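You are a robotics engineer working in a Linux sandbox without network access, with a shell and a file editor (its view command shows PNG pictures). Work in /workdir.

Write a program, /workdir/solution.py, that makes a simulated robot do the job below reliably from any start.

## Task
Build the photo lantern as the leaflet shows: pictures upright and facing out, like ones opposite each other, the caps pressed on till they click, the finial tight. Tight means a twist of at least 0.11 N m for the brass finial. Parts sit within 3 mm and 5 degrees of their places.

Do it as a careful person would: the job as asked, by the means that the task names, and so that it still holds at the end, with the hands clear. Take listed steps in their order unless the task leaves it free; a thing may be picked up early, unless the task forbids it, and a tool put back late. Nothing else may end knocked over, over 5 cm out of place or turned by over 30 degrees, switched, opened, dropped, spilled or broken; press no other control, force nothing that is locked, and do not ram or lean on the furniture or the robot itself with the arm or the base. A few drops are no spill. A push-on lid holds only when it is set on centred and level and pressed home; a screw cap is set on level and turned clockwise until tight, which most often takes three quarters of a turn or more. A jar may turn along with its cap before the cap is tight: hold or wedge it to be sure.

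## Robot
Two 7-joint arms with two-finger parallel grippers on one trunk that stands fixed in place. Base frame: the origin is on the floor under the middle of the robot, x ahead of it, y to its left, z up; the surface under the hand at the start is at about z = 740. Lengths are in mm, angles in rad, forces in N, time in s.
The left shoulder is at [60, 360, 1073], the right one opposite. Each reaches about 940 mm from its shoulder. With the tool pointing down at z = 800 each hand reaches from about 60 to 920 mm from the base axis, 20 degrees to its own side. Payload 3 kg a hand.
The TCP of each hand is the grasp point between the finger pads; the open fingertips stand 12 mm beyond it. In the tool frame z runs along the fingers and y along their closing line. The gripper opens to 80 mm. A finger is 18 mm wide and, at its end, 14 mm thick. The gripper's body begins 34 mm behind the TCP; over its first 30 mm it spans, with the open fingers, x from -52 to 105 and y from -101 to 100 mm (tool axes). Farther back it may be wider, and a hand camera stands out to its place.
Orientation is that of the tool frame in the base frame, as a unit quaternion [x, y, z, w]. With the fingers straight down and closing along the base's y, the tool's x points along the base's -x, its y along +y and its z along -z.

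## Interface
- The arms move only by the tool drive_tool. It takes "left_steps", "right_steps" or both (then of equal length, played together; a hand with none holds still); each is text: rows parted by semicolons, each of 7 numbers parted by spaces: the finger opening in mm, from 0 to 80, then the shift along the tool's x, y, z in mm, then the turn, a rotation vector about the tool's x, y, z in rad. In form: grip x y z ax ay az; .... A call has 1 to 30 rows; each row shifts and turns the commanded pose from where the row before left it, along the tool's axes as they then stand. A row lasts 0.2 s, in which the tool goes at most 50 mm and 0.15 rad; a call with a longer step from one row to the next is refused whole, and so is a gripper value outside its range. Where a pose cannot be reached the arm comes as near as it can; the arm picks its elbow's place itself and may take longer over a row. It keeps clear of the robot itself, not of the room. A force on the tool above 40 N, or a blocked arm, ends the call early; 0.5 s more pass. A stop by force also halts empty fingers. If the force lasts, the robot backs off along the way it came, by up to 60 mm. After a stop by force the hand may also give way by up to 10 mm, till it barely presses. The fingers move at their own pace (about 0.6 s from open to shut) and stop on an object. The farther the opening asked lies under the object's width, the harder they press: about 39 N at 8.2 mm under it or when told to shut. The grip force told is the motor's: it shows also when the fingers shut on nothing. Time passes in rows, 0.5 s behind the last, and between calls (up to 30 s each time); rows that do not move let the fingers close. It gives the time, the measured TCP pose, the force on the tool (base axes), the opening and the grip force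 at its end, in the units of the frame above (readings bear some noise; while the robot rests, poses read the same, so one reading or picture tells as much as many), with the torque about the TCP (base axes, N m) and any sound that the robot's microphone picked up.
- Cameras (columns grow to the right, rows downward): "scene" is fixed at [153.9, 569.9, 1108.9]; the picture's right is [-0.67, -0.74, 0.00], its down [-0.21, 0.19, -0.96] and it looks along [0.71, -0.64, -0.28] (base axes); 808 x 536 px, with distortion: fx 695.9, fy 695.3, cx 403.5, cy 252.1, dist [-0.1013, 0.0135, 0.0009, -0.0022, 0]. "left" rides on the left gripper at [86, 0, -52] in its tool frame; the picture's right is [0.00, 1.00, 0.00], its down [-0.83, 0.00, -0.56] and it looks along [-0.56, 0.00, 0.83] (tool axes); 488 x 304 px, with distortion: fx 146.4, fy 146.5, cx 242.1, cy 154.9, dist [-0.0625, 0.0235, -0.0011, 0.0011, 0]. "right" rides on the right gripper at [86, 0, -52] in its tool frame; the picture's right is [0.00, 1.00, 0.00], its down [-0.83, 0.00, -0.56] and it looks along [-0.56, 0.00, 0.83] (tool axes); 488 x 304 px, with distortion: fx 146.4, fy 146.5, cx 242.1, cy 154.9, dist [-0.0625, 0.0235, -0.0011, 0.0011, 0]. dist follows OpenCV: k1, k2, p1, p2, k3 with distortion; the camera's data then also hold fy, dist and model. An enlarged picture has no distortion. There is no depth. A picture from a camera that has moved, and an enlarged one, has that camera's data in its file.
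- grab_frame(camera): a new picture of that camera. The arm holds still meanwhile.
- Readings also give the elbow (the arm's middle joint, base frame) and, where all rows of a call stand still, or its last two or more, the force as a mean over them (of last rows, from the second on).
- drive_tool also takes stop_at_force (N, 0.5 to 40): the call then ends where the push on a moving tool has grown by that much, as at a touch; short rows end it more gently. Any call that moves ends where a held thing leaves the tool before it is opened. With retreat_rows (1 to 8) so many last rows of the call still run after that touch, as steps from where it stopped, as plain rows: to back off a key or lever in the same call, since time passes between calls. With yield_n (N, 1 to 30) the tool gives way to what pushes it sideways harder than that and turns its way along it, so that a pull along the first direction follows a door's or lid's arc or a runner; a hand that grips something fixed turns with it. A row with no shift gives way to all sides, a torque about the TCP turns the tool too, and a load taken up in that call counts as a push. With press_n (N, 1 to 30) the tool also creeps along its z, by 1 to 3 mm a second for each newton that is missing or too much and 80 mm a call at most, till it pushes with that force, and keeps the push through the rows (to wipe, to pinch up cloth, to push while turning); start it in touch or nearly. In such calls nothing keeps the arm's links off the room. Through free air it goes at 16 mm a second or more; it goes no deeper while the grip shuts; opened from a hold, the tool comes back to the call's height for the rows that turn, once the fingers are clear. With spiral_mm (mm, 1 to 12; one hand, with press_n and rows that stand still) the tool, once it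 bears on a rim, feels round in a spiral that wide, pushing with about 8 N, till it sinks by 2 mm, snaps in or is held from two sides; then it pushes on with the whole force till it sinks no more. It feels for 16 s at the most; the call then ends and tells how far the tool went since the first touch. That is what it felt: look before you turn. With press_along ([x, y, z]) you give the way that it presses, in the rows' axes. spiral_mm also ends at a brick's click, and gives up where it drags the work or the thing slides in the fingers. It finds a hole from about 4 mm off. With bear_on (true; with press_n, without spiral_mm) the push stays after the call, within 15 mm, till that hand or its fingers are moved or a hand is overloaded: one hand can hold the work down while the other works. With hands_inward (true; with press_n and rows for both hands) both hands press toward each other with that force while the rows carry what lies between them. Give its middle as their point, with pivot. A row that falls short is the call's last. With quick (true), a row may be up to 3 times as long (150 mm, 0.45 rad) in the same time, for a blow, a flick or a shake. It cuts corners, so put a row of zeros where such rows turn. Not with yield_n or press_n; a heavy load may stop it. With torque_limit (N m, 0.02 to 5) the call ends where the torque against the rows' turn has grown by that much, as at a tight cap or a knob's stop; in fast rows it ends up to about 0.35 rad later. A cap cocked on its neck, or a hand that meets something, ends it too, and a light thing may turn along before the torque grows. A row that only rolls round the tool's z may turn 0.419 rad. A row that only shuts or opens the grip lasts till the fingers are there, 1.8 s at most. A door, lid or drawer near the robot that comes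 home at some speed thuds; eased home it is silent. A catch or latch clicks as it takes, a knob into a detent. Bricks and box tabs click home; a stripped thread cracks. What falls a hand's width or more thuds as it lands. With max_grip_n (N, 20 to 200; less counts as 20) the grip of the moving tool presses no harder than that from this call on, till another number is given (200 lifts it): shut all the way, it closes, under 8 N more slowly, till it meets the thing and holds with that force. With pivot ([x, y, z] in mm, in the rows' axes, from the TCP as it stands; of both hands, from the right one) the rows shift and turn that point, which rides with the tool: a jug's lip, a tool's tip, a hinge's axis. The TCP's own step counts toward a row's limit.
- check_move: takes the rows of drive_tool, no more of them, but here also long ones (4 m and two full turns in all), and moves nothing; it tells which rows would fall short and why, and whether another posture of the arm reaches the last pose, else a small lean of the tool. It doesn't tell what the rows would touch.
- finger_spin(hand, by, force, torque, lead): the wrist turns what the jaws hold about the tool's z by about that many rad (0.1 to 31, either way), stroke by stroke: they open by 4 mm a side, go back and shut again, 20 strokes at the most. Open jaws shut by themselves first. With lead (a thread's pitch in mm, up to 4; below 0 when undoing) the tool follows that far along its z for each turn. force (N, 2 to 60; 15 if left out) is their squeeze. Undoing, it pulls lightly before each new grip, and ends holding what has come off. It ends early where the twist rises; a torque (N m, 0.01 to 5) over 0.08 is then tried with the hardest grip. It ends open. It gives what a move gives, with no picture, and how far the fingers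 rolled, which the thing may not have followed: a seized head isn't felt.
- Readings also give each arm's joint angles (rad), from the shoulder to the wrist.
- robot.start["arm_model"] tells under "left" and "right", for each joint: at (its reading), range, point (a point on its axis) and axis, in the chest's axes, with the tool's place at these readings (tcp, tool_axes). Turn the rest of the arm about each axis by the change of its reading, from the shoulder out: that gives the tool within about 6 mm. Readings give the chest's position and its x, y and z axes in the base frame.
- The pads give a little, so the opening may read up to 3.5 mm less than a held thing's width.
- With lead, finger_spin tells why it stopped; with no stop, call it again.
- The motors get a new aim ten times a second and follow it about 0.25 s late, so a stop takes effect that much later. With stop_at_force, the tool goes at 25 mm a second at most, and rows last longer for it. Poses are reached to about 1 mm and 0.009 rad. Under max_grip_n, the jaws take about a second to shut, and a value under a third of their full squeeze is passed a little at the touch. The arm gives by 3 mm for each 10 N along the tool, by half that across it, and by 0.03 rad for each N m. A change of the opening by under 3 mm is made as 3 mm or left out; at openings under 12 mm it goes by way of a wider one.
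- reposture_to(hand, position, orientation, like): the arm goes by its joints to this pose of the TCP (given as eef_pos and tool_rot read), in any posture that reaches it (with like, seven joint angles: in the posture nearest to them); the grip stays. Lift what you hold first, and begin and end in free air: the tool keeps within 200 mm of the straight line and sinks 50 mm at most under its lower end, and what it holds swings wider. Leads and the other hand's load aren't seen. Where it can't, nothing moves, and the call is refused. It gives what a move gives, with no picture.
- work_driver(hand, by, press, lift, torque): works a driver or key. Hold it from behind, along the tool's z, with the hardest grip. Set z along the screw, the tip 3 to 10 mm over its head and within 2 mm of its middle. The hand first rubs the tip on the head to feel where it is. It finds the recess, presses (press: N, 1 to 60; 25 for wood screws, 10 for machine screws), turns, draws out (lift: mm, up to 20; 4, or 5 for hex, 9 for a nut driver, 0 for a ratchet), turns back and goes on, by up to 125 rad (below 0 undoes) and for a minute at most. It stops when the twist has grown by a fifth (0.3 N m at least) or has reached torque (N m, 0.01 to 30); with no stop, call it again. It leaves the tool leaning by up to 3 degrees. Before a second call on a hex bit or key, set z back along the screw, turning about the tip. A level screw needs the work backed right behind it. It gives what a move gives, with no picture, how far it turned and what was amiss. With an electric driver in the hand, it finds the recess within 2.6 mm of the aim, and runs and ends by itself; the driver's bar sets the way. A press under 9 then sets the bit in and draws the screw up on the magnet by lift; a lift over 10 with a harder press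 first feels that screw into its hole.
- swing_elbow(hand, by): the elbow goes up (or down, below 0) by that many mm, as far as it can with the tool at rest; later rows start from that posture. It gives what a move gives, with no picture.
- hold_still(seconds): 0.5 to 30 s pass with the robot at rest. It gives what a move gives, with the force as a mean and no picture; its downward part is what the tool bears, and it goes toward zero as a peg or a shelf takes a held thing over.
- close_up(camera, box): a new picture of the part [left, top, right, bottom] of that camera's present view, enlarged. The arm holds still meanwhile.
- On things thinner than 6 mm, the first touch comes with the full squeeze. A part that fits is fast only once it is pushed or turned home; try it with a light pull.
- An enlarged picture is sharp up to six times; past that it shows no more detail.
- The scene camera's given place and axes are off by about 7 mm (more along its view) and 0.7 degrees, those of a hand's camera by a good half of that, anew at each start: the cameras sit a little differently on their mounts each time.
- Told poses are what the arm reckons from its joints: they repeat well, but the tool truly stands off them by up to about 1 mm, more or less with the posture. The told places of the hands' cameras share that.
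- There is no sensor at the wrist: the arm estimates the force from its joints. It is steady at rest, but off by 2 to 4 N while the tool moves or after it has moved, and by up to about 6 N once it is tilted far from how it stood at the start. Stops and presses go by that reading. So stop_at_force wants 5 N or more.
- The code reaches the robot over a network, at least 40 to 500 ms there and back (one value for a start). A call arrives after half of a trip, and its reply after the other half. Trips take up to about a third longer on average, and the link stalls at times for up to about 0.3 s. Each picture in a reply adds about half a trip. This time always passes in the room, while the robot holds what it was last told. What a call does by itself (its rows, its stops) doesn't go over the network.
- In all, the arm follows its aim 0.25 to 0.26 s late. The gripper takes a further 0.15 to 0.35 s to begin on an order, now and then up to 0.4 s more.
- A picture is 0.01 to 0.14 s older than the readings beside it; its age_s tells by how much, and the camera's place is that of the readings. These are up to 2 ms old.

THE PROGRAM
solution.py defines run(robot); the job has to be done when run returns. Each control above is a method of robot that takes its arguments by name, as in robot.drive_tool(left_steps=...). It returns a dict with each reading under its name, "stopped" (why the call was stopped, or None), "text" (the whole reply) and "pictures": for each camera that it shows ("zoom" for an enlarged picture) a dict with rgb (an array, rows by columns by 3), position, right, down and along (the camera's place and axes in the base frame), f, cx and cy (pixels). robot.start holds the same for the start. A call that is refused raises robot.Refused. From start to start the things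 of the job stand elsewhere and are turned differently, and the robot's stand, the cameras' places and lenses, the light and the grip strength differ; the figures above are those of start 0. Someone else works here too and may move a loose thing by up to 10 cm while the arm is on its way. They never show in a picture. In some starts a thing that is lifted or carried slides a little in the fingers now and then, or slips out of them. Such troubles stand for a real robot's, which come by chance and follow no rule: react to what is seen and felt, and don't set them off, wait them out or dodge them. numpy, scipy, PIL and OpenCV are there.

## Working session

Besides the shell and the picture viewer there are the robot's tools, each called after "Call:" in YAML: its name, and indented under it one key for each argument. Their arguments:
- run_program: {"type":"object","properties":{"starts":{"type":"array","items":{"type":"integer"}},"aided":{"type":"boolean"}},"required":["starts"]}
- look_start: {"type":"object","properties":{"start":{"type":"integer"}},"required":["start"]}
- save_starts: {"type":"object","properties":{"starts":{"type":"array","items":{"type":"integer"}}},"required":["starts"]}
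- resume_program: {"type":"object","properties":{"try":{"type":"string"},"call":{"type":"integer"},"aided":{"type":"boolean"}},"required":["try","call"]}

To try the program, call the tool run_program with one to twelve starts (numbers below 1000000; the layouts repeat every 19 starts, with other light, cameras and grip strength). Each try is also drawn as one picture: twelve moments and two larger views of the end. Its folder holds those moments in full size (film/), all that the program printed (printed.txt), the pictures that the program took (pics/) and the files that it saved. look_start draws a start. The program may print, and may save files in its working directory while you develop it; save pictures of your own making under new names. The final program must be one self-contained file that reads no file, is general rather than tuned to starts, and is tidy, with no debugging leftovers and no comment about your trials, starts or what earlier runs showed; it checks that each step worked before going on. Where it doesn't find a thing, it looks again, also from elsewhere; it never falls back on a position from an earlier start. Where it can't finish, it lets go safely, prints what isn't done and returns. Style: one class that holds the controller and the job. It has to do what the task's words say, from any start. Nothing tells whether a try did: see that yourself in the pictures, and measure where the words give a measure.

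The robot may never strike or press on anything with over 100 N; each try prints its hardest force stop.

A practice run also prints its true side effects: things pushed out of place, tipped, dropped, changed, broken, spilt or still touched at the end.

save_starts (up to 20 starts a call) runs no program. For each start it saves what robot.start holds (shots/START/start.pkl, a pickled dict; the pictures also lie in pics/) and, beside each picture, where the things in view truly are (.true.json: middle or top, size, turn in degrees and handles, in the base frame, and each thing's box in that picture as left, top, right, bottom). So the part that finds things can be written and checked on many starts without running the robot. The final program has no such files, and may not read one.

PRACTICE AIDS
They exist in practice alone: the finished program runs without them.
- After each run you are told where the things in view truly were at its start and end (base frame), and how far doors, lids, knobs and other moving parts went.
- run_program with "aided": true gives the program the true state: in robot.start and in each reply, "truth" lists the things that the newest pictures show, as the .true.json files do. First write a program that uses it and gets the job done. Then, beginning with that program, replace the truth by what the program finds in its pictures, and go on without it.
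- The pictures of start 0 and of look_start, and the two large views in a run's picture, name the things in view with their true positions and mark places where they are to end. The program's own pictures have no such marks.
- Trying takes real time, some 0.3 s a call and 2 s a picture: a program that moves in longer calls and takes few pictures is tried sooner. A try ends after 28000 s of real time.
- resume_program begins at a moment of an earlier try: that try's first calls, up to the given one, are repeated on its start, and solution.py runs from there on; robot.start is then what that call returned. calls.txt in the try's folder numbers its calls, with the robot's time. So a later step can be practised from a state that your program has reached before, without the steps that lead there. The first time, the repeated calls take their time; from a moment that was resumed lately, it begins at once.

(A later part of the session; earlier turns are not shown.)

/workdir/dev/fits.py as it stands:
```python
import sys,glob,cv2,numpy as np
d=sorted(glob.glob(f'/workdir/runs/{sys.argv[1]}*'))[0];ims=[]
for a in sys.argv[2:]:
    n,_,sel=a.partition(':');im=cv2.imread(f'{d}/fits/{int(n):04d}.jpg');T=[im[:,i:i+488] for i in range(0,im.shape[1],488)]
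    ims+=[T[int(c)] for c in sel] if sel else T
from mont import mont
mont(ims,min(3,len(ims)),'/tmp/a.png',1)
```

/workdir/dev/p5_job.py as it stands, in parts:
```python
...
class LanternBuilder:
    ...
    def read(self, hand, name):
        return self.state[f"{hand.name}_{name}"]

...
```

```bash
cd /workdir/dev && cat > /tmp/t9.py <<'E'
import glob,re,collections
D=collections.defaultdict(lambda:collections.defaultdict(list))
for d in sorted(glob.glob('/workdir/runs/0[234]*_start*')):
    try:L=open(d+'/log.txt').read().split('\n')
    except:continue
    k=None;st=d.split('start')[1]
    for l in L:
        m=re.match(r'(PLAN|SETUP) (\w+)',l)
        if m:k=m.group(2) if m.group(1)=='PLAN' else None
        if 'set_grip<grasp<take' in l and k:
            w,f=re.search(r' w([\d.]+)/([\d.]+)',l).groups();D[st][k].append((float(w),float(f)))
for st,v in D.items():
    print(st,' '.join(f'{k}:{v[k][0][0]}/{v[k][0][1]}' for k in('light','tube','post','dog','frame','cap','roof','finial') if k in v))
E
python3 /tmp/t9.py; grep -l "broken" ../runs/*/printed.txt ../runs/*/calls.txt 2>/dev/null | head; grep -n "max_grip" p5_job.py p5_old.py; python3 fits.py 043_start125 16 18 20
```

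```text
0 light:35.8/38.7 tube:56.0/39.0 post:17.6/38.9 dog:1.1/39.6 frame:24.1/39.1 cap:14.0/38.2 roof:20.4/38.7 finial:23.8/38.7
1 light:36.1/25.0 tube:55.0/24.5 post:17.6/24.7 dog:1.5/24.8 frame:24.6/24.9 cap:13.9/24.9 roof:21.0/25.2 finial:23.7/25.1
15 light:36.4/24.1 tube:55.8/23.7 post:17.9/24.0 dog:1.4/24.0 frame:24.5/23.9 cap:13.9/24.3 roof:21.1/24.2 finial:24.3/24.1
5 light:36.0/38.0 tube:55.8/38.5 post:17.7/37.6 dog:1.2/38.1 frame:24.3/37.5 cap:14.1/37.4 roof:20.7/37.9 finial:23.7/38.0
101 light:36.1/22.9 tube:55.9/23.2 post:17.9/23.2 dog:1.5/23.0 frame:24.3/23.3 cap:14.1/22.8 roof:21.3/22.6 finial:23.9/22.5
102 light:36.3/25.1 tube:55.4/25.1 post:17.7/25.1 dog:1.3/24.8
103 light:36.1/35.1 tube:55.6/35.3 post:17.6/34.9 dog:1.3/34.8 frame:24.4/35.1 cap:13.9/34.8 roof:21.0/35.1 finial:24.1/35.4
104 light:33.8/44.2 tube:55.3/44.1 post:17.7/44.2 dog:1.1/43.8 frame:24.1/44.4 cap:13.9/43.7 roof:20.5/44.5 finial:23.8/44.4
105 light:36.1/26.7 tube:55.9/26.8 post:17.9/27.0 dog:1.5/26.4 frame:24.3/27.3 cap:14.1/27.2 roof:21.3/26.8 finial:23.6/27.1
106 light:36.2/30.1 tube:55.4/29.6 post:17.8/30.5 dog:1.3/30.3 frame:24.4/30.0 cap:14.2/30.2 roof:21.0/30.2 finial:24.2/29.6
107 light:36.3/24.9 tube:55.9/25.0 post:17.8/25.4 dog:1.4/25.1 frame:24.5/25.0 cap:14.2/25.0 roof:21.1/24.7 finial:23.9/24.8
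108 light:35.7/39.2 tube:54.8/39.7 post:17.6/39.9 dog:1.3/40.4 frame:24.4/39.9 cap:14.1/40.0 roof:21.0/39.8 finial:23.5/39.8
109 light:36.1/30.9 tube:55.7/31.1 post:17.7/30.7 dog:1.4/31.1 frame:24.4/31.2 cap:13.8/31.1 roof:20.9/32.0 finial:24.2/31.1
110 light:36.2/26.7 tube:55.9/27.1 post:17.8/27.1 dog:1.4/26.8 frame:24.6/26.8 cap:14.0/27.1 roof:21.1/26.5 finial:24.3/27.4
111 light:35.9/33.8 tube:55.0/34.3 post:17.6/33.8 dog:1.3/33.7 frame:24.4/33.3 cap:14.3/33.3 roof:21.0/34.3 finial:24.1/34.3
112 light:36.1/36.1 tube:55.9/36.2 post:17.7/36.1 dog:1.2/35.6 frame:24.2/35.9 cap:13.8/35.6 roof:20.7/36.3 finial:24.2/36.1
113 light:36.5/19.5 tube:55.8/19.3 post:17.8/20.1 dog:1.4/19.9 frame:24.5/20.2 cap:14.4/20.5 roof:21.1/19.6 finial:24.3/19.9
114 light:36.2/25.7 tube:56.0/26.4 post:17.7/25.7 dog:1.4/26.2 frame:24.4/26.0 cap:14.2/25.8 roof:20.9/26.0 finial:24.1/25.8
116 light:36.1/27.3 tube:55.6/28.1 post:17.7/27.8 dog:1.4/27.6 frame:24.3/28.0 cap:13.9/27.5 roof:21.1/28.4 finial:23.8/28.2
117 light:36.4/29.4 tube:55.4/30.1 post:17.6/29.6 dog:1.4/29.9 frame:24.5/30.0 cap:14.0/30.0 roof:21.2/30.2 finial:24.1/30.1
119 light:36.2/23.5 tube:55.9/22.9 post:17.8/23.2 dog:1.4/23.1 frame:24.4/22.7 cap:14.2/23.3 roof:21.0/23.1 finial:24.2/23.2
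120 light:36.0/29.9 tube:55.8/30.1 post:17.6/29.9 dog:1.4/30.1 frame:24.1/30.0 cap:14.0/29.9
121 light:35.0/36.8 tube:55.2/38.6 post:17.8/39.0 dog:1.2/38.9 frame:24.0/38.9 cap:14.0/39.4 roof:20.8/39.6 finial:24.0/39.3
122 light:35.7/29.1 tube:55.8/29.8 post:17.7/30.2 dog:1.4/29.9 frame:24.1/30.1 cap:13.9/30.4 roof:21.1/29.6 finial:24.1/29.9
123 light:36.0/34.7 tube:55.2/35.2 post:17.7/35.3 dog:1.2/34.8 frame:24.3/35.3 cap:13.8/34.4 finial:24.0/34.6
124 light:35.3/33.2 tube:56.0/33.0 post:17.6/33.4 dog:1.4/33.1 frame:24.1/33.3 cap:14.0/33.2 roof:21.0/33.0 finial:23.8/33.0
125 light:32.3/44.8 tube:55.4/44.7 post:17.6/44.7 dog:1.3/45.2 frame:24.1/45.3 cap:13.9/44.4 roof:20.9/44.7 finial:23.7/45.4
126 light:34.6/37.9 tube:56.0/38.1 post:17.6/37.7 dog:1.3/38.2
127 light:36.0/28.1 tube:55.0/28.0 post:17.8/27.9 dog:1.5/28.5 frame:24.2/27.6 cap:14.2/27.8 roof:21.0/28.1 finial:23.8/28.4
```

View /tmp/a.png

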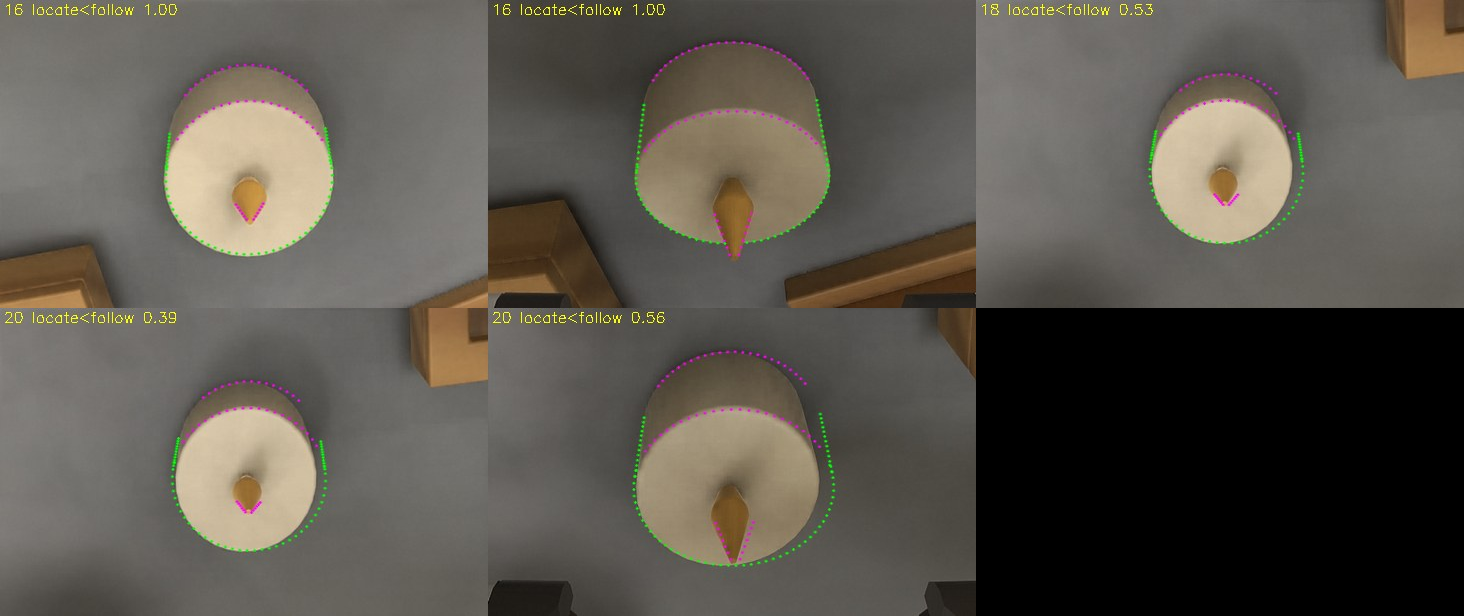

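```bash
cd /workdir/dev && grep -E "^#(115[7-9]|1160|12(2[5-9]|3[0-3]|8[2-9]|9[0-4])) |^(PLAN cap|SETUP cap|MADE OUT cap|DROP cap)" ../runs/043_start120/log.txt | cut -c1-215; grep -A1 -E "^#(1290|1291) " ../runs/043_start120/log.txt | grep TEXT | cut -c1-400
```

```text
MADE OUT cap at [596.    46.   747.34] call 1069 cap [595.39  47.07 747.85] face [-1.   -0.   -0.01] lean 1 head 118 sup 0.73 fit130 0s
MADE OUT cap at [578.     4.   747.34] call 1078 cap [578.84   4.23 747.82] face [-1. -0. -0.] lean 1 head 111 sup 0.74 fit130 0s
PLAN cap right cost 5.6 from [ 590.18 -111.42  739.83] seat [ 45. -45. 120.] tilt 5 spot [ 0.    0.   15.24] yaw 45>105 stretch 495 614 lean -0 (28.5s)
DROP cap 5 of 13
MADE OUT cap at [556.68 -55.17 747.32] call 1115 cap [556.05 -58.19 750.96] face [0.31 0.71 0.64] lean 40 head -102 sup 0.68 fit133 11s
PLAN cap left cost 6.2 from [590.85  81.66 739.79] seat [-45.  45. 120.] tilt 20 spot [ 0.    0.   16.88] yaw -60>-29 stretch 479 509 lean -0 (17.6s)
PLAN cap left cost 10.3 from [578.78   4.   739.84] seat [ 45. -45. 120.] tilt 30 spot [ 0.    0.   17.46] yaw -30>-14 stretch 484 580 lean -0 (3.9s)
#1158 t1613.2 l reach_for<grasp n7  p[582.4,2.3,794.4] F[-4.0,2.7,29.6] Mz0.11 w29.2/0.1 q2.17,-0.20  
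#1160 t1614.7 l reach_for<grasp n4 {'stop_at_force': 9} p[583.2,2.7,793.8] F[-5.7,2.2,3.0] Mz0.08 w29.2/0.0 q2.17,-0.20 stopped in row 2 (left hand): the force on the tool passed its limit at 46 N (the readings {'st
MADE OUT cap at [556.05 -58.19 750.96] call 1185 cap [556.15 -58.17 751.25] face [-0.1   0.77  0.62] lean 40 head -102 sup 0.67 fit142 11s
PLAN cap left cost 8.0 from [595.5   47.11 739.76] seat [-45. -45. 120.] tilt 30 spot [ 0.    0.   17.46] yaw -30>-104 stretch 476 549 lean -0 (12.1s)
#1228 t1722.6 l set_grip<click_on<finish n2  p[613.3,-1.1,905.8] F[-0.3,0.5,-0.9] Mz0.06 w0.0/23.0 q1.84,-1.86  {'stops so far': '1, the hardest at 46 N'}
#1229 t1723.9 l click_on<finish n3  p[614.8,3.4,891.3] F[-1.1,0.2,-1.9] Mz0.13 w0.0/23.5 q1.84,-1.89  {'stops so far': '1, the hardest at 46 N'}
#1230 t1726.0 l click_on<finish n8 {'stop_at_force': 7} p[615.3,3.7,887.6] F[0.5,-0.4,-1.9] Mz0.02 w0.0/22.6 q1.84,-1.89 stopped in row 7 (left hand): the force on the tool changed by as much as was asked; the c {'s
#1231 t1728.7 l press<click_on<finish n10 {'press_n': 29} p[616.5,4.7,885.9] F[-8.5,5.7,28.3] Mz0.09 w0.0/22.8 q1.84,-1.91  {'stops so far': '1, the hardest at 46 N'}
#1232 t1730.9 l click_on<finish n21 {'stop_at_force': 7.699999999999999} p[617.8,4.9,886.6] F[-1.0,1.0,1.2] Mz-0.01 w0.0/22.9 q1.84,-1.91 stopped in row 8 (left hand): the force on the tool changed by as much as was
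#1233 t1732.3 l click_on<finish n4  p[613.2,3.3,908.7] F[-0.5,0.5,-2.1] Mz0.05 w0.0/22.9 q1.85,-1.86  {'stops so far': '1, the hardest at 46 N'}
MADE OUT cap at [556.15 -58.17 751.25] call 1280 cap [556.19 -58.19 751.21] face [0.23 0.72 0.65] lean 41 head -102 sup 0.68 fit154 20s
SETUP cap right cost 57.1 yaw -19 tilt 30 at [576.54   5.   760.  ] str 515 bend 0 > yaw 90 tilt 30 at [ 620.   -180.    759.74] str 497 bend 0 lean 0 None (5s)
#1282 t1826.8 r raise_elbow<travel<reach_for<grasp<take n1 {'by': 100} p[576.6,5.3,907.8] F[0.2,0.7,1.8] Mz-0.02 w20.5/0.1 q2.09,1.47  {'right hand out of reach, approached as far as the arm can': 'row 1', 'stops so
#1283 t1827.8 r raise_elbow<travel<reach_for n2  p[576.5,5.5,907.9] F[0.1,0.8,1.7] Mz-0.02 w20.5/0.1 q2.09,1.46  {'stops so far': '1, the hardest at 46 N'}
#1285 t1830.2 r reach_for<grasp n7  p[575.8,4.3,776.8] F[-0.1,1.5,1.9] Mz0.1 w20.5/0.0 q2.02,1.55  {'stops so far': '1, the hardest at 46 N'}
#1287 t1831.9 r reach_for<grasp n2 {'stop_at_force': 9} p[576.4,4.3,760.7] F[-1.1,0.3,2.1] Mz0.15 w20.5/0.1 q2.01,1.57  {'stops so far': '1, the hardest at 46 N'}
#1288 t1833.3 r set_grip<grasp<take n2  p[576.4,4.2,760.8] F[-0.9,0.3,2.2] Mz0.14 w14.0/30.1 q2.01,1.57  {'stops so far': '1, the hardest at 46 N'}
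#1289 t1835.4 r take<set_up n7  p[576.2,4.5,781.1] F[-1.8,1.6,-1.0] Mz0.06 w14.0/30.2 q2.03,1.55  {'stops so far': '1, the hardest at 46 N'}
#1290 t1841.0 r travel<set_down n30  p[605.4,-120.6,918.9] F[1.9,1.7,2.4] Mz0.13 w14.0/30.3 q2.31,-0.51 stopped in row 24 (right hand): the arm was blocked; the commanded pose is now the measure {'the right forearm 
#1291 t1844.3 r travel<park n13  p[601.6,-319.2,1139.6] F[0.7,1.9,0.3] Mz-0.06 w14.0/29.5 q1.96,0.20  {'the right forearm leant on something, up to 16 N': '', 'hardest press of base, trunk or arm so far': '80 N', 's
#1292 t1846.8 l travel<survey n9  p[620.0,190.1,1029.5] F[-2.6,0.0,-0.2] Mz0.04 w79.9/0.0 q2.16,0.34  {'hardest press of base, trunk or arm so far': '80 N', 'stops so far': '2, the hardest at 46 N'}
    TEXT the right forearm leant on something, up to 83 N | hardest press of base, trunk or arm so far: 80 N | stops so far: 2, the hardest at 46 N | stopped in row 24 (right hand): the arm was blocked; the commanded pose is now the measured one
```

View /workdir/runs/043_start120/film.png

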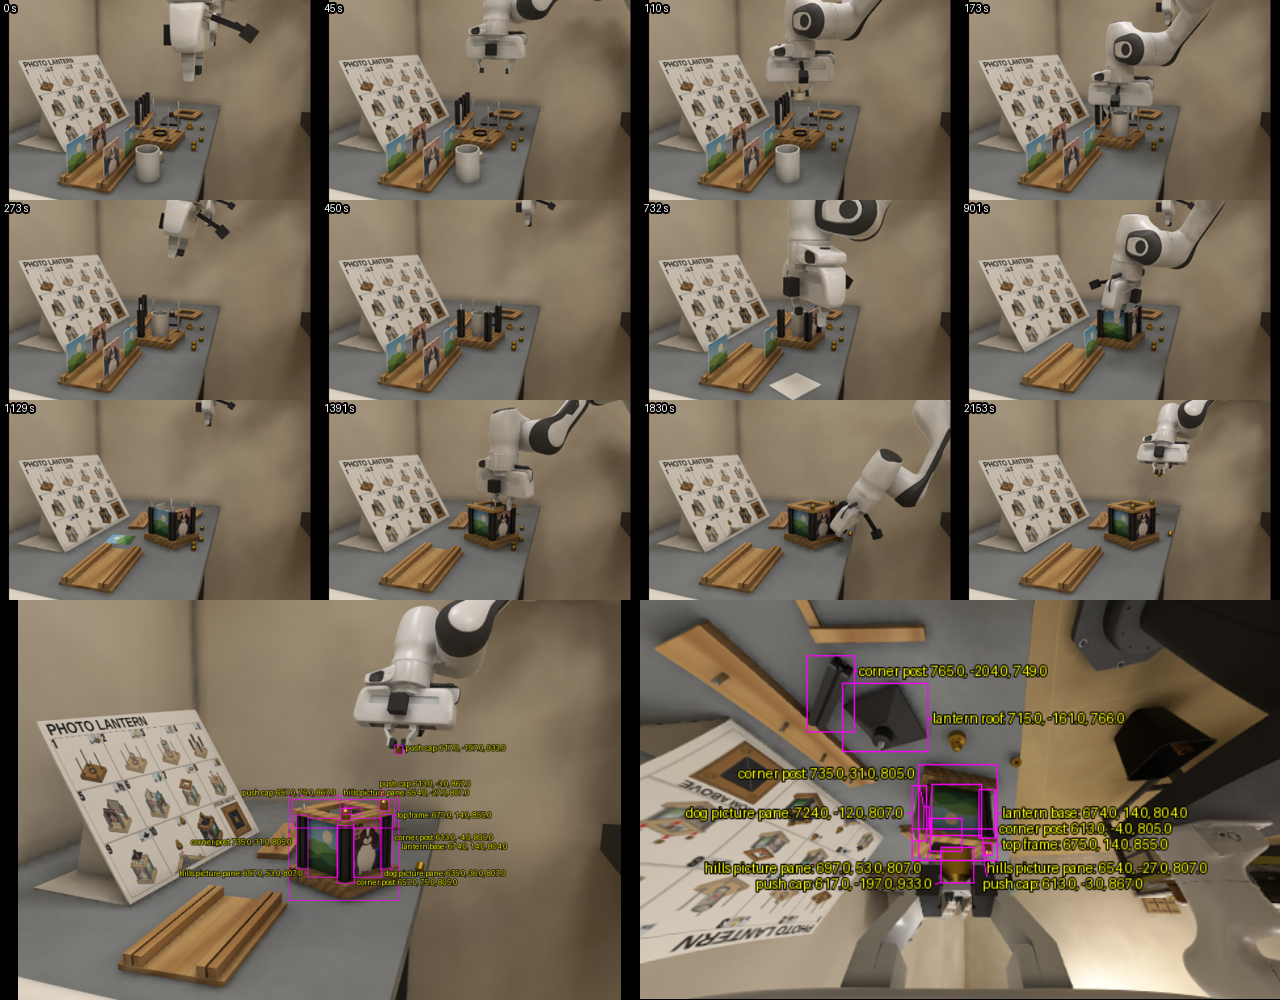

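```bash
cd /workdir/dev; wc -l p*.py; sed -n 1,420p p5_job.py
```

```text
   209 p1_geo.py
   122 p2_shapes.py
   159 p3_fit.py
   194 p4_find.py
  1469 p5_job.py
   973 p5_old.py
  3126 total
# ---------------------------------------------------------------- the job

def part(count, seats, entry, height, width, folds, yaws=(0,), spots=((0, 0, 0),), spare=14, tilt=50, score=0.6,
         rest=2.3, waist=None, topple=5, skew=90):
    """A kind of part.

    entry, rest: how far over its seat it first meets the lantern, and at most comes to rest.
    height, spots, yaws, tilt: where and how it is held; waist, skew: where, and how far askew, once it has fallen.
    folds: into how many like turns it falls. topple: from what lean it drops back on its foot.
    """
    return Record(**locals())


SIDES = [upright(0, 0, DECK, k * 90 * DEG) @ pose((-ROD, 0, 0)) for k in range(4)]
PANE = dict(entry=POST_TOP - DECK, height=84.5, width=2.4, folds=1, yaws=(90, -90), spare=10, score=0.55,
            spots=[(0, 0, 0), (0, -18, 0), (0, 18, 0)], waist=43)
KIT = {
    "base": part(1, [], 0, POST_TOP + 13, 5, 1, yaws=range(0, 360, 30), tilt=15, score=0.4),
    "rack": part(1, [], 0, 0, 0, 2),
    "light": part(1, [pose((0, 0, DECK))], 7.3, 20.5, 37.8, 24, waist=13, topple=55),
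    "tube": part(1, [pose((0, 0, DECK))], 7.3, 62, 56, 24, score=0.4, waist=55, topple=10),
    "post": part(4, [pose((*at, POCKET_FLOOR)) for at in CORNERS], ROD_TOP - POCKET_FLOOR, 86, 18, 4, score=0.9,
                 waist=72, topple=3, skew=30),
    "dog": part(2, SIDES, **PANE),
    "hills": part(2, SIDES, **PANE),
    "frame": part(1, [pose((0, 0, POST_TOP))], ROD_TOP - POST_TOP, 6.5, 25, 4, yaws=(90, -90),
                  spots=[(45.5, 0, 0), (45.5, 0, 6.5)]),
    "cap": part(4, [pose((*at, FRAME_TOP)) for at in CORNERS], ROD_TOP - FRAME_TOP, 14.5, 14.8, 24, rest=3.0,
                waist=9, topple=15),
    "roof": part(1, [pose((0, 0, FRAME_TOP - 7))], 7, 43.5, 21.6, 4, yaws=range(0, 90, 15), waist=41,
                 topple=50, skew=0),
    "finial": part(1, [pose((0, 0, NECK_TOP))], 8.2, 13.5, 24, 24, tilt=0, rest=7.2, waist=8, topple=38),
}
STEPS = ("light", "tube", "post", "dog", "hills", "frame", "cap", "roof", "finial")
PANES = ("dog", "hills")
TWO_ENDED = ("post", "tube")
HOLDERS = {"rack": PANES, "board": ("post",)}
SLOTS = [upright(x, y, 0, yaw) for x in (-45, 45) for y in (-56, 56) for yaw in (0, math.pi)]
UPPER_ARM, FOREARM, FULL_STRETCH, WRIST_RADIUS = 326.6, 392.8, 712.0, 57.0
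TABLE_EDGE, WALL = 550.0, -485.0
AWKWARD, OUT_OF_REACH = 12.0, 1000.0
MOUNT_SPREAD = np.array([4, 4, 6, 0.005, 0.005, 0.005])
SCENE_SPREAD = np.array([16, 16, 16, 0.012, 0.012, 0.012])
POSE_SPREAD = np.array([0.3, 0.3, 0.3, 0.0007, 0.0007, 0.0007])
AIM_SCATTER = np.diag([0.4, 0.4, 0.4, 0.003, 0.003, 0.003]) ** 2
STILL = np.zeros(6)
Setback = RuntimeError


def item(kind, T):
    """A thing on the bench. Once built in, seat is its pose on the base and fast tells that it needs no more;
    a doubtful one needs a close look."""
    return Record(kind=kind, T=T, seat=None, fast=False, doubtful=False)


def make_plan(cost, hand, thing, take, put, grip):
    """How a thing is moved.

    take, grip: the tool's pose on it, as it stands and as it is counted once held; put: the tool's pose at the goal.
    host, seat, entry: what it goes into, where, and how deep; origin: where it is set down otherwise.
    """
    kit = KIT[thing.kind]
    return Record(cost=cost, hand=hand, thing=thing, take=inv(thing.T) @ take, put=put, grip=grip, hold=inv(grip),
                  host=None, seat=None, entry=kit.entry, origin=thing.T, edgewise=False,
                  opening=kit.width + kit.spare, widths=(max(kit.width - 5, 0.5), kit.width + 2))


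def middle_of(thing):
    return place(thing.T, MIDDLES[thing.kind])


def has_fallen(thing):
    """Whether a thing has to be set up before it can be built in."""
    return bool(KIT[thing.kind].waist) and lean_of(thing.T) > (8 if thing.kind in PANES else 25) * DEG


@contextlib.contextmanager
def supposing(things, poses):
    """For a while, count some things as having other poses."""
    before = [thing.T for thing in things]
    for thing, T in zip(things, poses):
        thing.T = T
    yield
    for thing, T in zip(things, before):
        thing.T = T


class LanternBuilder:
    """Finds the kit, then takes one part after the other, lines it up by eye and seats it by feel."""

    def __init__(self, robot):
        self.robot = robot
        self.state = dict(robot.start)
        self.lenses = {name: dict(picture, rgb=None, size=np.array(picture["rgb"].shape[1::-1]))
                       for name, picture in robot.start["pictures"].items()}
        self.mounts = {name: np.zeros(6) for name in self.lenses}
        self.scene_helps = False
        self.hands = []
        for name, side in (("left", 1), ("right", -1)):
            shoulder = np.add(robot.start["chest position"], robot.start["arm_model"][name]["point"][1])
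            self.hands.append(Record(name=name, side=side, shoulder=shoulder, grip=80.0, load=None, hold=None,
                                     plan=None, calibrated=False))
            self.forget_aim(self.hands[-1])
        self.table = 740.0
        self.things, self.underlays = [], []
        self.base = self.handled = None
        self.greys = {}
        self.drawn = set()
        self.failed = []
        self.remedies = []
        self.heard = ""

    # ------------------------------------------------------------ moving

    def call(self, control, **arguments):
        try:
            reply = getattr(self.robot, control)(**arguments)
        except self.robot.Refused as refusal:
            raise Setback(f"{control} was refused: {refusal}") from refusal
        self.state.update(reply)
        self.heard += str(reply.get("heard", ""))
        for hand in self.hands:
            if hand.load:
                hand.load.T = self.tool(hand) @ hand.hold
        return reply

    def read(self, hand, name):
        return self.state[f"{hand.name}_{name}"]

    def tool(self, hand):
        return pose(self.read(hand, "eef_pos"), Rotation.from_quat(self.read(hand, "tool_rot")).as_rotvec())

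    def forget_aim(self, hand):
        hand.aim, hand.doubt = self.tool(hand), AIM_SCATTER.copy()

    def note_aim(self, hand, aim):
        """The joints stop in small steps round the commanded pose: a Kalman filter keeps track of the latter."""
        carry = np.eye(6)
        carry[:3, 3:] = np.cross(np.eye(3), aim[:3, 3] - hand.aim[:3, 3]).T
        doubt = carry @ hand.doubt @ carry.T + 0.01 * AIM_SCATTER
        T = self.tool(hand)
        miss = np.r_[T[:3, 3] - aim[:3, 3], turn_of(T @ inv(aim))]
        if miss @ np.linalg.solve(doubt + AIM_SCATTER, miss) > 45:
            return self.forget_aim(hand)
        gain = doubt @ np.linalg.inv(doubt + AIM_SCATTER)
        fix = gain @ miss
        hand.aim, hand.doubt = pose(aim[:3, 3] + fix[:3], fix[3:]) @ pose(-aim[:3, 3]) @ aim, doubt - gain @ doubt

    def grips(self, plan):
        """Whether the fingers stand as wide as they do on the plan's thing."""
        return plan.widths[0] < self.read(plan.hand, "width") < plan.widths[1]

    def drive(self, hand, rows, **options):
        """Play rows; gives why they were stopped, or None."""
        for first in range(0, len(rows), 30):
            some = rows[first:first + 30]
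            text = ";".join(" ".join(f"{v:.6f}" for v in (hand.grip, *row)) for row in some)
            reply = self.call("drive_tool", **{hand.name + "_steps": text}, **options)
            stopped = reply["stopped"] or ("the arm touched something" if " leant on " in reply["text"] else None)
            if stopped or "press_n" in options:
                self.forget_aim(hand)
            elif np.any(some):
                self.note_aim(hand, functools.reduce(np.matmul, [pose(row[:3], row[3:]) for row in some], hand.aim))
            if hand.load and not self.grips(hand.plan):
                hand.load, hand.plan.thing.doubtful = None, True
                if hand.plan.host is self.base and self.off_seat(hand.plan, hand.plan.thing.T)[0] < 40:
                    self.leave_in_seat(hand.plan)
                raise Setback(f"the {hand.plan.thing.kind} has slipped out")
            if stopped:
                return stopped
        return None

    @staticmethod
    def rows_to(hand, path, step):
        """Rows that lead straight from pose to pose, at most step mm each."""
        T, rows = hand.aim, []
        for goal in path:
            distance, angle = gap(T, goal)
            n = max(1, math.ceil(distance / step), math.ceil(angle / 0.14))
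            shift, turn = (goal[:3, 3] - T[:3, 3]) / n, turn_of(inv(T) @ goal) / n
            for _ in range(n):
                rows.append((*(shift @ T[:3, :3]), *turn))
                T = pose(shift) @ T @ pose(turn=turn)
        return rows

    def go(self, hand, path, step=45.0, **options):
        return self.drive(hand, self.rows_to(hand, path, step) + [STILL] * (0 if options else 2), **options)

    def set_grip(self, hand, opening):
        hand.grip = min(80.0, opening)
        self.drive(hand, [STILL] * 2)

    def press(self, hand, force, rows, **options):
        """Push straight down with this force through some rows."""
        down = [float(v) for v in -UP @ self.tool(hand)[:3, :3]]
        self.drive(hand, rows, press_n=force, press_along=down, **options)

    @staticmethod
    def stretch(hand, T):
        """How far the wrist has to be from the shoulder for this tool pose."""
        away = T[:3, 3] - 207 * T[:3, 2] - hand.shoulder
        along = away @ T[:3, 2]
        return math.hypot(along, np.linalg.norm(away - along * T[:3, 2]) - 88)

    @staticmethod
    def forearm(hand, T, hub=None):
        """The forearm's axes (along, to its left, above it) at a tool pose, with the elbow up."""
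        fingers, away = T[:3, 2], T[:3, 3] - 207 * T[:3, 2] - hand.shoulder
        away = away - 88 * unit(away - (away @ fingers) * fingers) if hub is None else hub - hand.shoulder
        length = np.linalg.norm(away)
        corner = np.clip((length ** 2 + FOREARM ** 2 - UPPER_ARM ** 2) / (2 * length * FOREARM), -1, 1)
        pitch = math.asin(away[2] / length) - math.acos(corner) - 12 * DEG
        return (upright(0, 0, 0, math.atan2(away[1], away[0])) @ pose(turn=(0, -pitch, 0)))[:3, :3].T

    def bend(self, hand, T):
        """How far the tool has to point above the forearm's line; 0 if it points below."""
        along, _, above = self.forearm(hand, T) @ T[:3, 2]
        return math.acos(min(along, 1.0)) if above > 0 else 0.0

    def wrist(self, hand, T):
        """The middles of balls that cover the wrist, whose hub stands out to the right, and the forearm's end."""
        joint, hub = T[:3, 3] - 207 * T[:3, 2], None
        for _ in range(2):
            axes = self.forearm(hand, T, hub)
            _, left, above = axes @ T[:3, 2]
            aside = unit(np.array([0, above, -left]) @ axes) * (-1 if above > abs(left) else 1)
            hub = joint - 88 * np.cross(aside, T[:3, 2])
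        return np.vstack([joint, hub + np.array([(0, 0), (40, 0), (80, 0), (65, -70), (30, -140)]) @ (aside, axes[0])])

    @staticmethod
    def twist(hand, T):
        """The tool's heading, and how far that is from the middle of the last joint's range."""
        away = T[:3, 3] - hand.shoulder
        middle = math.atan2(away[1], away[0]) - hand.side * 45 * DEG
        off = wrap(math.atan2(-T[0, 1], T[1, 1]) - middle)
        return middle + off, off

    def drawn_in(self, hand, T, limit=FULL_STRETCH - 12):
        """The pose, drawn toward the shoulder as far as the arm's length and the leaflet ask, and off the wall."""
        back = pose((*(5 * unit(hand.shoulder[:2] - T[:2, 3])), 0))
        for _ in range(60):
            if self.stretch(hand, T) < limit and self.nearness(T, hand.grip, self.all_of("leaflet")) > 12:
                break
            T = back @ T
        return pose((0, max(WALL + WRIST_RADIUS - 10 - self.wrist(hand, T)[:, 1].min(), 0), 0)) @ T

    def lifted(self, hand, T):
        """The pose, raised till the hand and its load pass over everything on the bench."""
        points = hand_corners(hand.grip)
        if hand.load:
            points = np.vstack([points, place(hand.hold, SKINS[hand.load.kind])])
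        tops = [place(thing.T, SKINS[thing.kind])[:, 2].max() for thing in self.lying_about() if thing.kind != "leaflet"]
        lowest = min(place(T, points)[:, 2].min(), self.wrist(hand, T)[:, 2].min() - WRIST_RADIUS)
        return raised(T, max(0.0, max(tops + [self.table + ROD_TOP]) + 18 - lowest))

    def raise_elbow(self, hand):
        """An elbow drifts sideways from move to move: swing it back up, so that it keeps off the wall."""
        lift, swivel = self.read(hand, "joint angles")[1:3]
        if abs(swivel) > 0.3 and lift > 0.3 and self.stretch(hand, hand.aim) < FULL_STRETCH - 10:
            self.call("swing_elbow", hand=hand.name, by=100)
            self.drive(hand, [STILL] * 2)
            self.forget_aim(hand)

    def travel(self, hand, goal):
        """Up, across and down to just over goal, turning the way that the last joint allows."""
        here = hand.aim
        ends = [self.lifted(hand, T) for T in (here, goal)]
        yaws = [self.twist(hand, T)[0] for T in ends]
        first, last = (pose(turn=(0, 0, -yaw))[:3, :3] @ T[:3, :3] for yaw, T in zip(yaws, ends))
        swing = Rotation.from_matrix(first.T @ last).as_rotvec()
        n = 1 + int(max(gap(*ends)[0] / 42, (abs(yaws[1] - yaws[0]) + np.linalg.norm(swing)) / 0.15))
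        path = [self.drawn_in(hand, ends[0], FULL_STRETCH)] if gap(here, ends[0])[0] > 1 else []
        for s in np.arange(1, n) / n:
            T = upright(*(ends[0][:3, 3] * (1 - s) + ends[1][:3, 3] * s), yaws[0] * (1 - s) + yaws[1] * s)
            T[:3, :3] = T[:3, :3] @ first @ pose(turn=swing * s)[:3, :3]
            path.append(self.drawn_in(hand, self.lifted(hand, T)))
        path.append(self.drawn_in(hand, ends[1], FULL_STRETCH + 1))
        stopped = self.go(hand, path)
        if stopped:
            raise Setback(f"stopped on the way: {stopped}")
        if gap(self.tool(hand), path[-1])[0] > 8:
            raise Setback("the arm does not get there")
        self.raise_elbow(hand)

    def park(self, hand):
        rest = tool_pose((470, 330, self.table + 500) if hand.side > 0 else (600, -320, self.table + 400))
        if gap(self.tool(hand), rest)[0] > 20:
            self.travel(hand, rest)

    def other(self, hand):
        return self.hands[hand is self.hands[0]]

    def nearest_hand(self, at):
        return min(self.hands, key=lambda hand: math.dist(at, hand.shoulder))

    # ------------------------------------------------------------ looking

    def lying_about(self):
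        return [thing for thing in self.things if all(thing is not hand.load for hand in self.hands)]

    def snap(self, camera, points, margin=10.0):
        """An enlarged picture that takes in these points."""
        lens = self.lenses[camera]
        hand = next((hand for hand in self.hands if hand.name == camera), None)
        if hand:
            told = self.tool(hand) @ CAMERA_MOUNT
        else:
            told = pose(lens["position"])
            told[:3, :3] = np.array([lens[k] for k in ("right", "down", "along")]).T
        error = pose(self.mounts[camera][:3], self.mounts[camera][3:])
        local = place(inv(told @ error), np.reshape(points, (-1, 3)))
        depth = np.maximum(local[:, 2:], 20.0)
        ray = np.clip(local[:, :2] / depth, -1.7, 1.7)
        r2 = (ray ** 2).sum(axis=1, keepdims=True)
        pixels = (lens["cx"], lens["cy"]) + lens["f"] * ray * (1 + lens["dist"][0] * r2 + lens["dist"][1] * r2 ** 2)
        border = lens["f"] * margin / depth
        low, high = (np.clip(p, 0, lens["size"]) for p in ((pixels - border).min(axis=0), (pixels + border).max(axis=0)))
        half = lens["size"] / 2 * np.clip(((high - low) / lens["size"]).max(), 1 / 6, 0.62)
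        middle = np.clip((low + high) / 2, half, lens["size"] - half)
        picture = self.call("close_up", camera=camera, box=[int(v) for v in (*(middle - half), *(middle + half))])
        view = make_view(picture["pictures"]["zoom"], camera, self.read(hand, "eef_pos") if hand else None)
        view.T = view.told @ error
        view.opening = self.read(hand, "width") if hand else None
        view.hands = [(hand_shape(self.read(h, "width"), h is hand), self.tool(h)) for h in self.hands]
        return view

    def snap_thing(self, camera, thing, margin=10.0):
        return self.snap(camera, place(thing.T, SKINS[thing.kind][::5]), margin)

    def sight(self, view, thing, moves):
        """A thing as it should show in a view, with whatever may stand in its way."""
        eye, middle = view.T[:3, 3], thing.T[:3, 3]
        line = eye + np.outer(np.linspace(0, 1, 25), middle - eye)
        others = [(SHAPES[other.kind], other.T) for other in self.things if other is not thing
                  and np.linalg.norm(line - other.T[:3, 3], axis=1).min() < 190 and other.kind != "leaflet"]
        return sighting(view, SHAPES[thing.kind], thing.T, moves, others + view.hands)

    def shift_thing(self, thing, T):
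        """Note a thing's new pose; what is built on the base goes along with it."""
        if thing is self.base:
            for other in self.things:
                if other.seat is not None:
                    other.T = T @ inv(thing.T) @ other.T
        thing.T = T

    def locate(self, thing, views, reach, turn=0.12, rise=0.0, lean=0.0, slack=0.4, **scoring):
        """Fit a thing's pose to views, looking so far round its present one; gives the pose and its support."""
        spans = {0: (reach, reach / 8), 1: (reach, reach / 8)}
        leans = lean_of(thing.T) > 25 * DEG
        if KIT[thing.kind].folds <= 4 or leans:
            spans[5] = (turn, turn / 4)
        if rise > 2:
            spans[2] = (rise, rise / 4)
        frame = pose(middle_of(thing)) if leans else thing.T
        values = {"thing": np.zeros(6)}
        sightings = [self.sight(view, thing, [("thing", frame, 1)]) for view in views]
        vote(sightings, values, "thing", spans, 1.5 * reach + 30 * turn)
        sway = max(lean, 0.03 * (thing.kind in PANES and not leans))
        spread = [reach, reach, max(rise, 0.3), lean, sway, turn if 5 in spans else 0]
        radii = (6, 4, 2.5, 1.5, 1.2) if lean else (2.5, 1.5, 1.0, 0.7)
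        refine(sightings, values, {"thing": np.array(spread)}, radii, slack)
        self.judge(sightings, values)
        return moved(sightings[0], values), support_of(sightings, **scoring)

    def judge(self, sightings, values):
        return support_of(sightings)

    def survey(self, attempt, masked):
        """Colour plans of the bench from both sides, by the hands that are free, without the masked things."""
        free = [hand for hand in self.hands if not hand.load]
        masked = [*masked, *(hand.load for hand in self.hands if hand.load)]
        x, y = ((620, 190), (660, 260), (570, 130))[attempt % 3]
        plans = []
        for side in (1, -1):
            hand = max(free, key=lambda hand: hand.side * side)
            self.park(self.other(hand))
            hand.grip = 80.0
            across = side * y if hand.side == side else side * 40
            self.travel(hand, tool_pose((x, across, self.table + 290), tilt=12 * DEG))
            views = [self.snap(hand.name, [(ahead, across + aside, self.table + 20)], margin)
                     for ahead, margin in ((650, 135), (880, 135)) for aside in (-250, 0, 230)]
            plans.append(colour_plan(views, self.table, masked))
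            self.greys[hand.name] = plans[-1].grey
        return plans

    def pin_down(self, thing, views):
        """The best fit round a rough pose, begun anew from beside it while the support is poor."""
        rough, best = thing.T, (thing.T, -1.0)
        for yaw in (0, 30, -30) if thing.kind == "post" else (0,):
            for x, y in ((0, 0), (6, 0), (-6, 0), (0, 6), (0, -6)):
                thing.T = rough @ upright(x, y, 0, yaw * DEG)
                fit = self.locate(thing, views, 8, 0.2)
                if fit[1] > best[1] + 0.08:
                    best = fit
                if best[1] > 0.72 or thing.kind in ("cap", "finial"):
                    return best
        return best

    def find(self, kind, plans, count):
        """Add up to count things of a kind, at the best places in the plans that nothing else takes."""
        views = [view for plan in plans for view in plan.views]
        found = []
        for score, T in propose(plans, kind, count + 6):
            thing = item(kind, T)
            if score > KIT[kind].score and not self.taken(thing, found):
                thing.T, support = self.pin_down(thing, views)
                thing.merit = score + support * (kind not in ("cap", "finial"))
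                if (support > 0.5 or kind != "frame") and not self.taken(thing, found):
                    found.append(thing)
        self.things += sorted(found, key=lambda thing: -thing.merit)[:count]

    def behind_leaflet(self, T):
        spots = [place(inv(leaflet.T), T[:3, 3]) for leaflet in self.all_of("leaflet")]
        return any(x > -10 and abs(y) < 285 for x, y, _ in spots)

    def taken(self, thing, more):
        """Whether a thing's place is within another one, or behind the leaflet."""
        for other in self.loose("base", *STEPS) + self.built() + more:
            size = np.abs(SKINS[other.kind][:, :2]).max(axis=0) * (2 if other.kind == thing.kind else 1) + 6
            away = np.abs(place(inv(other.T), thing.T[:3, 3])[:2])
```

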